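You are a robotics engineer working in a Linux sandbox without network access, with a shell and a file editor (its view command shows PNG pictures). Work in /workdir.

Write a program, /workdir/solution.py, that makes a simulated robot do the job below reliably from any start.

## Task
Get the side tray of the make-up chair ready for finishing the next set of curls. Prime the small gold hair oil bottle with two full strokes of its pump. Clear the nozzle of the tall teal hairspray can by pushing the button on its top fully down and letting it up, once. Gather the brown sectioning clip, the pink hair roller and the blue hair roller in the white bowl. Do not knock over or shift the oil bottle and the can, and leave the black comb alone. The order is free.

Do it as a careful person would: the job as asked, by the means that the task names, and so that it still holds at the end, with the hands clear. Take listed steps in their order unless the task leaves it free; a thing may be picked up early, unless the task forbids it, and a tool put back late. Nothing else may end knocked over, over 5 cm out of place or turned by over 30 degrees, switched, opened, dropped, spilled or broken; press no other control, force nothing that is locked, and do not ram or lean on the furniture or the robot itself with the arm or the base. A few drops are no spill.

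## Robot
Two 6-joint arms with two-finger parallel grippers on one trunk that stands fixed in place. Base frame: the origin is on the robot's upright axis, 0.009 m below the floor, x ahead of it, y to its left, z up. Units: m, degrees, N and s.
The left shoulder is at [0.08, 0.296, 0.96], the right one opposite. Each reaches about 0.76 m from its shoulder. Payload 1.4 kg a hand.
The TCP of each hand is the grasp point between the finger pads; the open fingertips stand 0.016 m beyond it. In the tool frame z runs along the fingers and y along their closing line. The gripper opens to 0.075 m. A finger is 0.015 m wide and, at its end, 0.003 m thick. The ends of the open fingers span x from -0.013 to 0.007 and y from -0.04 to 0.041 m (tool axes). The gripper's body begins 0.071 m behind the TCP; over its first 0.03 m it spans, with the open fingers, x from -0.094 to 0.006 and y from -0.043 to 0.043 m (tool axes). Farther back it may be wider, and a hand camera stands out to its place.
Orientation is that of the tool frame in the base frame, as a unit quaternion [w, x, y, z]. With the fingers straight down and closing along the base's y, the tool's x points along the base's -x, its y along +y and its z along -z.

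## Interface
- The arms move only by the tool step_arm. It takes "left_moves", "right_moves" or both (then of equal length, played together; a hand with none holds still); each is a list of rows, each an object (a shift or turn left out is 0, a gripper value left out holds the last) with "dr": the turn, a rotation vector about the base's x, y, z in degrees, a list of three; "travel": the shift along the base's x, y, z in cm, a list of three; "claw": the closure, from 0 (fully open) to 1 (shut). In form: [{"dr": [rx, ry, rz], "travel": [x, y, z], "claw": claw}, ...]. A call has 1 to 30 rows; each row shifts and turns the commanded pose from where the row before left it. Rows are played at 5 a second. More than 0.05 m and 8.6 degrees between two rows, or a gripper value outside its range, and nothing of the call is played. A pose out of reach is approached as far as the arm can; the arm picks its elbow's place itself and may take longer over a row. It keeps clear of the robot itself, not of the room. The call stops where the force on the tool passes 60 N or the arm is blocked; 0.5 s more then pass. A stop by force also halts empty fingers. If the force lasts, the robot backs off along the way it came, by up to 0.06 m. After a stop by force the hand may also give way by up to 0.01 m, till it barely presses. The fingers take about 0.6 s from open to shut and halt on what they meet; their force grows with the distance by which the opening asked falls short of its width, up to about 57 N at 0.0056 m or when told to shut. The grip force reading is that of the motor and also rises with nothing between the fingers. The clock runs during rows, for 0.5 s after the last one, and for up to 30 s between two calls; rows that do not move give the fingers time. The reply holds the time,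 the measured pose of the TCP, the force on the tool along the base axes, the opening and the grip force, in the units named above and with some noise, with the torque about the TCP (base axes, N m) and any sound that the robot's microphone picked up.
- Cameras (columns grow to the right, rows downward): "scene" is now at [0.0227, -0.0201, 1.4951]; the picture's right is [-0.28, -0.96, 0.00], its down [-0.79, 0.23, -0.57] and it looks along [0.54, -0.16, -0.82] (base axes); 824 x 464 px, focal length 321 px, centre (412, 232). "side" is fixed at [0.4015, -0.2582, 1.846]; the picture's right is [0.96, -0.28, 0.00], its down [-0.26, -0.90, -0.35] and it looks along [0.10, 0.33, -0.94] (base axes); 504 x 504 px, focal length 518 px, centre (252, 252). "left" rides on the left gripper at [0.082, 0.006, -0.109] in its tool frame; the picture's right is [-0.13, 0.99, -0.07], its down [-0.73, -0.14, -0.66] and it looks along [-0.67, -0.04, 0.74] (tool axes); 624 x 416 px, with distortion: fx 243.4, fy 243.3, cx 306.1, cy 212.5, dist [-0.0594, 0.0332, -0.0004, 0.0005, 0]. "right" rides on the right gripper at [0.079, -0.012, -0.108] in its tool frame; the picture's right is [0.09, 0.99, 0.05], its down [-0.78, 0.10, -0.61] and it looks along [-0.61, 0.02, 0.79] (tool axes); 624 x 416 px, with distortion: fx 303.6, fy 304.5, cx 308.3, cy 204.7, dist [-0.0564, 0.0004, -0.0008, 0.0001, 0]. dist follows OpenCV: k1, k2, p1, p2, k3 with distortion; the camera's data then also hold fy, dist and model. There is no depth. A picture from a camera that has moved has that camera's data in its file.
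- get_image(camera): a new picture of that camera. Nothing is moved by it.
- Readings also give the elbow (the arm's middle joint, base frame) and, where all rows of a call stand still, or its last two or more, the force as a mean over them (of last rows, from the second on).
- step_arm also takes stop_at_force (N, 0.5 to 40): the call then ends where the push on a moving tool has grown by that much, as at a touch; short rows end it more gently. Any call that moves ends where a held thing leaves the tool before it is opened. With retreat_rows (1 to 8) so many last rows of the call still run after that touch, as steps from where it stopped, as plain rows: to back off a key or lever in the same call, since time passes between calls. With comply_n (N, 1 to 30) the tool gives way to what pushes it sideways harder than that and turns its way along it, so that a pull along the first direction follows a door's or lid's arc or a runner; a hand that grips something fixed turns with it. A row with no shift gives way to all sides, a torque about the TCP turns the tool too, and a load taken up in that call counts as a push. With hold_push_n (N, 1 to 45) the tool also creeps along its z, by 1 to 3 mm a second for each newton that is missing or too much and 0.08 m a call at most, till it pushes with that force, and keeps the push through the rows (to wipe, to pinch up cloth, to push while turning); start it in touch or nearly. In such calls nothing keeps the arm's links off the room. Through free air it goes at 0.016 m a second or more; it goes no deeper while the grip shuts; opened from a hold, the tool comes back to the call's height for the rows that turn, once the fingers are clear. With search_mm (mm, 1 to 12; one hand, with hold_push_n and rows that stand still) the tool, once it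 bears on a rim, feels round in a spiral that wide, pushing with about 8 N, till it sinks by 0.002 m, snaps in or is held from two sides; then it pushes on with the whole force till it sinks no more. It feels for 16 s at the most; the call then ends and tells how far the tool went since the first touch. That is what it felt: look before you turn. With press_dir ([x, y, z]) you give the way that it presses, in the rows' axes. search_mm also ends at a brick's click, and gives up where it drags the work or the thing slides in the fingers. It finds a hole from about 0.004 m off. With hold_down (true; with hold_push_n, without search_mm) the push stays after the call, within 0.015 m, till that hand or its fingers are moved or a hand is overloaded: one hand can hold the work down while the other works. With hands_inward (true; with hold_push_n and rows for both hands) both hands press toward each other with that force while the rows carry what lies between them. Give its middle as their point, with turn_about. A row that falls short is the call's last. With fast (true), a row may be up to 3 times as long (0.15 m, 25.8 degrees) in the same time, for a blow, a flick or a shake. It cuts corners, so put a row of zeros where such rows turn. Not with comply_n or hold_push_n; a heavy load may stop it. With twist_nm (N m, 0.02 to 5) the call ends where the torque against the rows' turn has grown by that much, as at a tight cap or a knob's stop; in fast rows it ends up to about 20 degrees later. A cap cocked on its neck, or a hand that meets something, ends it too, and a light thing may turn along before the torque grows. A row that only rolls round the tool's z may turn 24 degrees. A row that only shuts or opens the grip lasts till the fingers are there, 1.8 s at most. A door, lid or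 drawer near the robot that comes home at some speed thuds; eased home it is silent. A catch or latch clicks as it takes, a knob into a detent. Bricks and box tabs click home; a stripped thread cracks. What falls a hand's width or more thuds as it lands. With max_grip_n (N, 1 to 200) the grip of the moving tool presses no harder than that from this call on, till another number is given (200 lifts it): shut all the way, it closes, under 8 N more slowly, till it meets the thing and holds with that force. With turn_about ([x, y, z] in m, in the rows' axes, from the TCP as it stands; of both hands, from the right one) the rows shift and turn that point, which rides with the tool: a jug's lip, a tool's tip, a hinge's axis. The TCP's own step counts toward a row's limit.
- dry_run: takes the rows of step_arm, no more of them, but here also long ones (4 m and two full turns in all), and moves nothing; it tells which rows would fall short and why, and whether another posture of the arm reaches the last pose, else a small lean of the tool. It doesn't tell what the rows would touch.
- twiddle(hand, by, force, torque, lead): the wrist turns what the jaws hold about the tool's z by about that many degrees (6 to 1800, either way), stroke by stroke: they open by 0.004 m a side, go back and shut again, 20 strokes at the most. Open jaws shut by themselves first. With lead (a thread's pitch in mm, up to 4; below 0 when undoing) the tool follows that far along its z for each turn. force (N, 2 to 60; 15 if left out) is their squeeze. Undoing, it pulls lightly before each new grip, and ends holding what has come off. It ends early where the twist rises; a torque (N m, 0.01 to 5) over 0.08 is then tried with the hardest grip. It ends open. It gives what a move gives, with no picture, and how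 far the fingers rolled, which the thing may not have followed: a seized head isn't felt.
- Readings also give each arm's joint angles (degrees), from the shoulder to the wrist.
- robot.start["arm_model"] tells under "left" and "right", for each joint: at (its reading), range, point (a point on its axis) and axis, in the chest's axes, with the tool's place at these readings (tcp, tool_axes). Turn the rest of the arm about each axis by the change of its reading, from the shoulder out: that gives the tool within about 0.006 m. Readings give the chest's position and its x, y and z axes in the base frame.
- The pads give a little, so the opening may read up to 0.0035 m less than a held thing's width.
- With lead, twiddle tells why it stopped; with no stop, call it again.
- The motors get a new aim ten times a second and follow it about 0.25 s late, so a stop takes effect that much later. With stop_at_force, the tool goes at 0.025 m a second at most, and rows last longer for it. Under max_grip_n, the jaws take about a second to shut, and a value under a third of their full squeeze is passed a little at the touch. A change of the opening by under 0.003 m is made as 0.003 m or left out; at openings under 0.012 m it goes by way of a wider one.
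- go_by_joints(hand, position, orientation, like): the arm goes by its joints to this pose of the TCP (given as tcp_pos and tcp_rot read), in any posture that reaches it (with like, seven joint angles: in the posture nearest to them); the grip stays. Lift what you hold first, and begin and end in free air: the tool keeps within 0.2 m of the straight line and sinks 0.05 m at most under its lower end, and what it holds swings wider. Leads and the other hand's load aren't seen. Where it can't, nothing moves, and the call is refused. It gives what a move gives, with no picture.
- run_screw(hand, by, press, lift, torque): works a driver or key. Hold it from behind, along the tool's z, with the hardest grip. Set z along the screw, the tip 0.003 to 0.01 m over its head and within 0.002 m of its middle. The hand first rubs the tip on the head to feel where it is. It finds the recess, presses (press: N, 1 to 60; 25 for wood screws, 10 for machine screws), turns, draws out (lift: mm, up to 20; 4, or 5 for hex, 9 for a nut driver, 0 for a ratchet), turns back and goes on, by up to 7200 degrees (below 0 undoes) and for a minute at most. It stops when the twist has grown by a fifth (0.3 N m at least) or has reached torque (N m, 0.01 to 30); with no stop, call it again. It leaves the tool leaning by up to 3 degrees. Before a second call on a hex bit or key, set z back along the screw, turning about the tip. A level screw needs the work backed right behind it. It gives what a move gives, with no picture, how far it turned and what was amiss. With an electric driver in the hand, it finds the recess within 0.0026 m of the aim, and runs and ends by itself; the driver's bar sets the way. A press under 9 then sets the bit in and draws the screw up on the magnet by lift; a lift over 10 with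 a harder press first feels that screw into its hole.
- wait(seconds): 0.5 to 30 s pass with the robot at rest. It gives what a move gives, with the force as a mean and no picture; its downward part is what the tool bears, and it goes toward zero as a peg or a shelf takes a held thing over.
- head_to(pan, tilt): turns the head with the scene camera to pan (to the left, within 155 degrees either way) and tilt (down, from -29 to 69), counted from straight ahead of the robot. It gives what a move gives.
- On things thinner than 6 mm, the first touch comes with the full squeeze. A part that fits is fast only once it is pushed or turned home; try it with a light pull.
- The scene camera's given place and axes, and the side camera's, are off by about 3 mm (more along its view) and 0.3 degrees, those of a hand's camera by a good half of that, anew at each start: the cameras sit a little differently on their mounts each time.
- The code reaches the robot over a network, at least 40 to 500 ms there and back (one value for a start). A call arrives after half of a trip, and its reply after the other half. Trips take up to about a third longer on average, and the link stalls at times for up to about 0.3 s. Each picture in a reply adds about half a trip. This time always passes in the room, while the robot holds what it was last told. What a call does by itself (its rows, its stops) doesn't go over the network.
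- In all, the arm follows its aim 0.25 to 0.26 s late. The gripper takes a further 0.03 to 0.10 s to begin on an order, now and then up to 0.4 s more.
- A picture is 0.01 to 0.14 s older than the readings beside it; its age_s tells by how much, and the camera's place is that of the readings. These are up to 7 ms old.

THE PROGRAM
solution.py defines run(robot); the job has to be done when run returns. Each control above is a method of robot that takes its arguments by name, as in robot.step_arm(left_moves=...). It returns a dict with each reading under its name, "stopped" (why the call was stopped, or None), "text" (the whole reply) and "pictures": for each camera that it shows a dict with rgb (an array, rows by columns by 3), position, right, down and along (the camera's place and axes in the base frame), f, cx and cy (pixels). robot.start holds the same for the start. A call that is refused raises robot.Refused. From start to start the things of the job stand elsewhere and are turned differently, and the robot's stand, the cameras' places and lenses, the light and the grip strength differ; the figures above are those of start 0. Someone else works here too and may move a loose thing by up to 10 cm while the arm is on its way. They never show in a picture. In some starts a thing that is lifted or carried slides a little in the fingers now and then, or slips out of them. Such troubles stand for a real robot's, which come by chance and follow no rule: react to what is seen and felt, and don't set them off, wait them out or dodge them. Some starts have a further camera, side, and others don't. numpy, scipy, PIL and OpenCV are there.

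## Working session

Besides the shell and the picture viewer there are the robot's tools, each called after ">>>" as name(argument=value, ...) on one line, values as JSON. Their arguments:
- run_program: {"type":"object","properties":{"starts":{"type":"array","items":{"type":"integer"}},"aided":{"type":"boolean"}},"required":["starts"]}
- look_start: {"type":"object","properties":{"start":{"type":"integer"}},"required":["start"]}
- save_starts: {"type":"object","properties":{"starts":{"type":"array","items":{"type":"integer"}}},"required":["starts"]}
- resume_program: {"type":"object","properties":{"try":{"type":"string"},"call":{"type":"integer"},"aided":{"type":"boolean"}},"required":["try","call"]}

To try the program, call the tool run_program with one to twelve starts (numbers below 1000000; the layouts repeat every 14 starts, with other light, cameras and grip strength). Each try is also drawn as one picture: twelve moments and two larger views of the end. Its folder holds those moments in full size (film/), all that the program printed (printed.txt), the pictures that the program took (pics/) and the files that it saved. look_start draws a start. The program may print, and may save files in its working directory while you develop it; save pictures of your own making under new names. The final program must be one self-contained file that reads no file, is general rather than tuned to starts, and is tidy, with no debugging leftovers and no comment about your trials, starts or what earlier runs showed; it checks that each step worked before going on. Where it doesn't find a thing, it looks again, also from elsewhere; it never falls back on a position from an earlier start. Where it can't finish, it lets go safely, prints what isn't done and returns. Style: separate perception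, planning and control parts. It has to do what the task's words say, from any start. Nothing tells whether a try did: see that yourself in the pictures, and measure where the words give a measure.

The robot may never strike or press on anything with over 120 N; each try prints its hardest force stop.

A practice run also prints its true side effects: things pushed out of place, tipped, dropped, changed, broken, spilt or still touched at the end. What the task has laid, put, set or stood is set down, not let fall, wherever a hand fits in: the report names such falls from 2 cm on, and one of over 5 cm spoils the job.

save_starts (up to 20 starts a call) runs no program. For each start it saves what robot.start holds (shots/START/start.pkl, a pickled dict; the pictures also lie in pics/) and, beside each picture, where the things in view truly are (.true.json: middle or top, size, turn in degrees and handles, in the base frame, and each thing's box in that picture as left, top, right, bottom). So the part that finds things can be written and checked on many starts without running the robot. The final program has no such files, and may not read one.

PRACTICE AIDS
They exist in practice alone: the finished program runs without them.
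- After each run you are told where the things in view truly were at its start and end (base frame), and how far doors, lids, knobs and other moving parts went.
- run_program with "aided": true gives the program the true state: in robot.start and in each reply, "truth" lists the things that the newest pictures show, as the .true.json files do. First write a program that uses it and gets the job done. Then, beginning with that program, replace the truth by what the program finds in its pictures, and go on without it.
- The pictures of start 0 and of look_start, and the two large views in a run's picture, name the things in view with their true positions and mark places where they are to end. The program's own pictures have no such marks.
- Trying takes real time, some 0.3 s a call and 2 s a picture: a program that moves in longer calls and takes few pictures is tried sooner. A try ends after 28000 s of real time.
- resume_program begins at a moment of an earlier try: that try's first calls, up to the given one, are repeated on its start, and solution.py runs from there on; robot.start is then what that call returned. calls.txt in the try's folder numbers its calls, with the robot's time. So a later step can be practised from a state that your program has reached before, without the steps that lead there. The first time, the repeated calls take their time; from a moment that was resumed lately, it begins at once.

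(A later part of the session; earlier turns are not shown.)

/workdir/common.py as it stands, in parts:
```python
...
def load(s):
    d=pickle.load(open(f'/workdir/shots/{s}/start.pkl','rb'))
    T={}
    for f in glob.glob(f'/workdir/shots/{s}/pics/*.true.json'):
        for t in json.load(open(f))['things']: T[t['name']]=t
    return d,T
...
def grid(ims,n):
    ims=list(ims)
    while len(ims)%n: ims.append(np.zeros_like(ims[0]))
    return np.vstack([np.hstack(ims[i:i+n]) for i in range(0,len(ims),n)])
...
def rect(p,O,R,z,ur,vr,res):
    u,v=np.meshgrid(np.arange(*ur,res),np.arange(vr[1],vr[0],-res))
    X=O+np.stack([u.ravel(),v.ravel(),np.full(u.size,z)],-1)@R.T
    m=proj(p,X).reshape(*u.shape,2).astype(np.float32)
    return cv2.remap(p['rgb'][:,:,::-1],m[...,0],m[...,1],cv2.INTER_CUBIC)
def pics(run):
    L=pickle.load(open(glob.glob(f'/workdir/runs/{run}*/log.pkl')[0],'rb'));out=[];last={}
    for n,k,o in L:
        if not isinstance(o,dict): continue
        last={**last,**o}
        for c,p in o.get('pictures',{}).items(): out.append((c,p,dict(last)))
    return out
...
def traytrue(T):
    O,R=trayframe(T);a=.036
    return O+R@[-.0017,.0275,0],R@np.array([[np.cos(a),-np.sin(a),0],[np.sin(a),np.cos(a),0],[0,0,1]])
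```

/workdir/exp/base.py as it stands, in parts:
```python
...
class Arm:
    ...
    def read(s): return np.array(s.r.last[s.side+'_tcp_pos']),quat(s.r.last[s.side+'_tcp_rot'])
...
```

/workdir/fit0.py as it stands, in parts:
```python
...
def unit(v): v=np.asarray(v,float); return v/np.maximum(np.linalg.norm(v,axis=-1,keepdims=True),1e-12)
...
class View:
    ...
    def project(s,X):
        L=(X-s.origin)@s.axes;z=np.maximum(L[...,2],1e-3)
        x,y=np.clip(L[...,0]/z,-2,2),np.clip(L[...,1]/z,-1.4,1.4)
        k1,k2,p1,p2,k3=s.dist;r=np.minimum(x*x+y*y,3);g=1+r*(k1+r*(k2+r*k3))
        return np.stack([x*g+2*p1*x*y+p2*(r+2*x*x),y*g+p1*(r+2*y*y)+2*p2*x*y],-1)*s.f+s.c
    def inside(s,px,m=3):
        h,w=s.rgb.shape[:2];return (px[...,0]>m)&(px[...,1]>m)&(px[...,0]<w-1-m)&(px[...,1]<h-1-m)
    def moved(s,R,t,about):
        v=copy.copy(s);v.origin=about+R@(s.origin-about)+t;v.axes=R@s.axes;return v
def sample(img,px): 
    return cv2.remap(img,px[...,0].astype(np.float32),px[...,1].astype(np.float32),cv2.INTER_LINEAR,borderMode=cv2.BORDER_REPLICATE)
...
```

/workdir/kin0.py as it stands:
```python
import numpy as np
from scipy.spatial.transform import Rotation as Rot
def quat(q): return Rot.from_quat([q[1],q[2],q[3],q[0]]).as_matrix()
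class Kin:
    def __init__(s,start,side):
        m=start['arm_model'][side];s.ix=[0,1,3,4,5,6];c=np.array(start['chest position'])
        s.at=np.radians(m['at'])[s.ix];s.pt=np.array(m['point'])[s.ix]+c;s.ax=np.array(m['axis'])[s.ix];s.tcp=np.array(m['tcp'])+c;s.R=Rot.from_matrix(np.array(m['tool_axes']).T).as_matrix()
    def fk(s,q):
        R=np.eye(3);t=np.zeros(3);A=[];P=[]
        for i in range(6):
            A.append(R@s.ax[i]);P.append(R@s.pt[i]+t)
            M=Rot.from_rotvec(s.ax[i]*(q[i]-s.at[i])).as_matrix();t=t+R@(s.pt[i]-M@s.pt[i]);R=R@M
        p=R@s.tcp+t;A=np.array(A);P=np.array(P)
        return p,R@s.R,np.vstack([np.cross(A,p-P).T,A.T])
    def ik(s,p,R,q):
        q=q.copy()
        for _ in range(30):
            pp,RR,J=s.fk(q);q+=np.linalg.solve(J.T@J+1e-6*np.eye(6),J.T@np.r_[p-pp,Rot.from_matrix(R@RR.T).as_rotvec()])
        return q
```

```bash
cd /workdir; cat >> common.py <<'E'
import os
def allshots(): return sorted(int(x) for x in os.listdir('/workdir/shots'))
E
python3 -c "
from common import *
from collections import Counter
C=Counter();same=0;cams=[]
for s in allshots():
    d,T=load(s);C[tuple(d['pictures'])]+=1
    for n,t in T.items(): C[(n,tuple(t.get('size',t.get('shut_open'))))]+=1
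    T0=load(s%14)[1];same+=all(T[n]['centre']==T0[n]['centre'] for n in T if n in T0)
    from kin0 import quat
    for h in ('left','right'):
        p=d['pictures'][h];R=quat(d[h+'_tcp_rot']);a=p['along']@R
        cams.append(np.r_[(p['position']-d[h+'_tcp_pos'])@R,np.degrees(np.arctan2(-a[0],a[2])),p['f']])
for k,v in C.items(): print(k,v)
print(same,np.min(cams,0).round(3),np.max(cams,0).round(3))
acc=[]
for s in allshots():
    d,T=load(s);O,R=traytrue(T)
    if 'tail comb' in T and 'side' in d['pictures']:
        c=T['tail comb'];a=np.radians(c['yaw']);R=np.array([[np.cos(a),-np.sin(a),0],[np.sin(a),np.cos(a),0],[0,0,1]])
        acc.append(rect(d['pictures']['side'],np.array(c['centre']),R,0.002,(-.13,.13),(-.03,.03),.0005))
cv2.imwrite('v/a.png',(255*(grid(acc[2:14],3)/255)**.6).astype(np.uint8))
"
```

```text
('scene', 'right', 'left', 'side') 60
('oil pump', (0.0, 0.007)) 60
('teal hairspray button', (0.0, 0.003)) 60
('sectioning clip', (0.107, 0.014, 0.013)) 60
('tint bowl', (0.136, 0.133, 0.06)) 60
('small hair roller', (0.063, 0.027, 0.027)) 60
('medium hair roller', (0.063, 0.035, 0.035)) 60
('brown clip jaw', (0.0, 32.0)) 60
('tail comb', (0.215, 0.026, 0.004)) 48
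('hair oil bottle', (0.046, 0.046, 0.118)) 60
('firm hold hairspray can', (0.055, 0.055, 0.227)) 48
('make-up chair', (0.874, 0.736, 1.232)) 4
57 [ 7.5000e-02 -1.3000e-02 -1.1300e-01  3.2484e+01  2.2530e+02] [ 8.9000e-02  1.3000e-02 -1.0500e-01  4.2445e+01  3.2260e+02]
```

View /workdir/v/a.png

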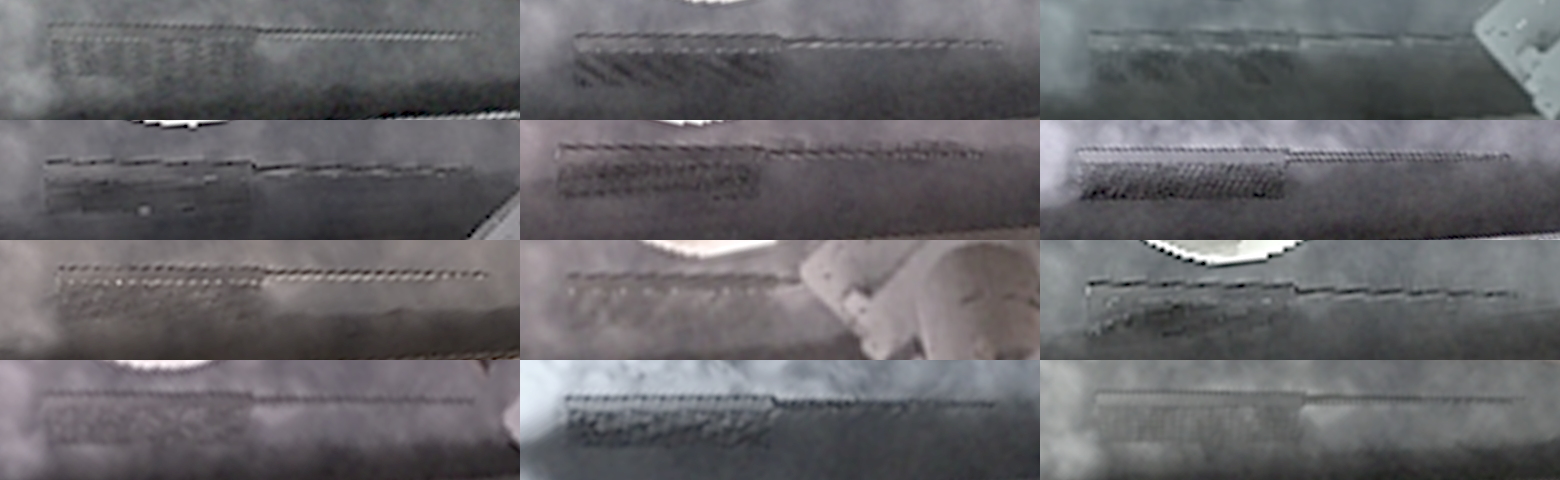

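```bash
cd /workdir; cat > t8.py <<'E'
from common import *
from fit0 import *
from kin0 import quat
np.set_printoptions(suppress=True,linewidth=200)
V=[]
def tv(p,d,h):
    v=View(p);R=quat(d[h+'_tcp_rot']);v.origin=(v.origin-d[h+'_tcp_pos'])@R;v.axes=R.T@v.axes;v.g=d[h+'_grip_width']/2;return v
for s in allshots():
    d,T=load(s)
    for h in ('left','right'): V.append(tv(d['pictures'][h],d,h))
def rc(v):
    y,z=np.meshgrid(np.arange(-.075,.075,.0002),np.arange(.025,-.045,-.0002))
    return sample(v.rgb[:,:,::-1].copy(),v.project(np.stack([0*y+.004,y,z],-1)))
def g(im):
    im=(255*(im/255)**.5).astype(np.uint8)
    for y in np.arange(-.07,.071,.01):
        for z in np.arange(-.04,.021,.01): cv2.circle(im,(int((y+.075)/.0002),int((.025-z)/.0002)),1,(0,255,0),-1)
    return im
P=[x for x in pics('003') if x[0]=='right']
cv2.imwrite('v/a.png',grid([g(np.median([rc(v) for v in V],0)),g(rc(V[24])),g(rc(V[3])),g(rc(tv(*P[7][1:],'right')))],2))
print(P[7][2]['right_grip_width'])
S={}
for s in allshots():
    d,T=load(s);O,R=traytrue(T)
    for c in ('scene','side'):
        v=View(d['pictures'][c]);L=np.log(cv2.GaussianBlur(v.rgb.astype(np.float32),(0,0),1)+10)
        def ch(X): l=sample(L,v.project(np.array(X))[None])[0];return np.median(np.stack([l[:,0]-l[:,1],l[:,2]-l[:,1],l.mean(1)],1),0)
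        u,w=np.meshgrid(np.linspace(-.22,.22,30),np.linspace(-.11,.11,15));g0=ch(O+np.stack([u.ravel(),w.ravel(),0*u.ravel()],1)@R.T)
        S.setdefault('tray',[]).append(g0)
        for n in T:
            if 'size' in T[n] and v.inside(v.project(np.array(T[n]['centre']))): S.setdefault(n,[]).append(ch(T[n]['centre']+np.random.randn(30,3)*.003)-g0)
for n,a in S.items(): print(n.ljust(25),*np.percentile(a,[3,15,50,85,97],0).T.round(2))
E
python3 t8.py
```

```text
0.0
tray                      [-0.08 -0.04  0.01  0.06  0.1 ] [-0.03  0.    0.05  0.08  0.11] [4.23 4.38 4.62 4.85 5.1 ]
sectioning clip           [-0.    0.01  0.06  0.11  0.15] [-0.08 -0.05 -0.02  0.01  0.02] [-0.99 -0.55 -0.17 -0.01  0.07]
tint bowl                 [-0.03 -0.    0.02  0.04  0.04] [-0.1  -0.09 -0.06 -0.04 -0.02] [0.15 0.34 0.57 0.91 1.16]
small hair roller         [0.11 0.21 0.36 0.43 0.48] [0.03 0.08 0.12 0.16 0.19] [-0.06  0.18  0.67  0.91  1.05]
medium hair roller        [-0.4  -0.36 -0.33 -0.25 -0.17] [-0.06  0.01  0.12  0.18  0.21] [-0.03  0.17  0.61  0.89  1.01]
tail comb                 [-0.02 -0.01  0.    0.01  0.02] [-0.03 -0.01  0.01  0.02  0.03] [-0.71 -0.56 -0.29  0.03  0.24]
hair oil bottle           [0.02 0.09 0.12 0.15 0.19] [-0.29 -0.25 -0.21 -0.17 -0.12] [-0.33 -0.03  0.31  0.6   0.76]
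firm hold hairspray can   [-0.42 -0.29 -0.21 -0.16 -0.09] [-0.05 -0.03 -0.    0.03  0.07] [-1.05 -0.95 -0.69 -0.39  0.19]
make-up chair             [0.   0.   0.01 0.02 0.1 ] [-0.07 -0.02 -0.    0.01  0.05] [-1.08 -0.72 -0.39  0.03  0.14]
```

View /workdir/v/a.png

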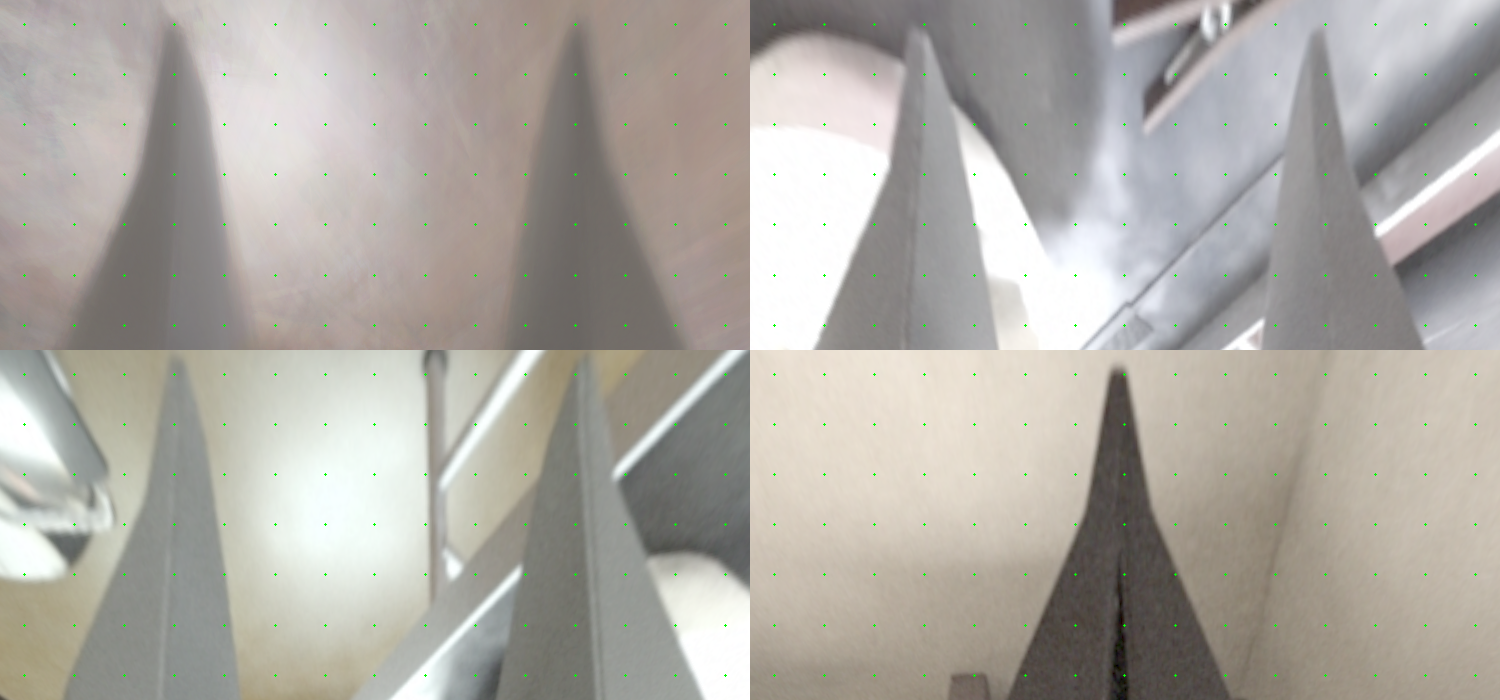

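```bash
cd /workdir; cat > t9.py <<'E'
exec(open('t8.py').read().split('def rc')[0])
P=[x for x in pics('003') if x[0]=='right']
def poly(pts,ns):
    P=[];T=[]
    for a,b,n in zip(pts[:-1],pts[1:],ns):
        P.append(a+(b-a)*((np.arange(n)+.5)/n)[:,None]);T.append(np.tile(unit(b-a),(n,1)))
    return np.vstack(P),np.vstack(T)
def one(v,s,c):
    out=[]
    for sg in (1,-1):
        pts=np.array([(0,s[0],-.045),(.004,s[1],s[2]),(s[3],s[4],.016),(s[3],0,.016),(s[5],0,.016),(s[6],0,-.035)])
        p,t=poly((pts+[0,v.g,0])*[1,sg,1],[8,8,1,4,8]);out.append((v.moved(np.eye(3),c,0),p,t,1,False))
    return out
s=np.array([.026,.0065,-.009,.007,.0015,-.003,-.045]);C=np.zeros((len(V),3))
for it in range(3):
    s=fit(lambda s:sum([one(v,s,c) for v,c in zip(V,C-C.mean(0))],[]),s,[.003]*6+[.01],[3,2,1])[0]
    r=[fit(lambda c:one(v,s,c),[0,0,0],[.002]*3,[3,2,1]) for v in V];C=np.array([x[0] for x in r])
    print((s*1000).round(1),(C.mean(0)*1000).round(1),(C.std(0)*1000).round(1),(abs(C).max(0)*1000).round(1),np.percentile([x[2] for x in r],[5,50]))
E
python3 t9.py
```

```text
[ 29.2   9.5  -8.7   6.1   2.6  -4.4 -41.3] [-0.2 -0.   0.5] [1.4 1.1 1.8] [3.9 3.  4.9] [0.55887403 0.72613084]
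[ 29.4   9.3  -8.4   6.2   3.   -4.9 -40.8] [-0.2 -0.   0.5] [1.4 1.1 1.8] [3.9 3.  4.9] [0.57930129 0.7339026 ]
[ 29.4   9.3  -8.4   6.2   3.   -4.9 -40.8] [-0.2 -0.   0.5] [1.4 1.1 1.8] [3.9 3.  5. ] [0.57985825 0.73545122]
```

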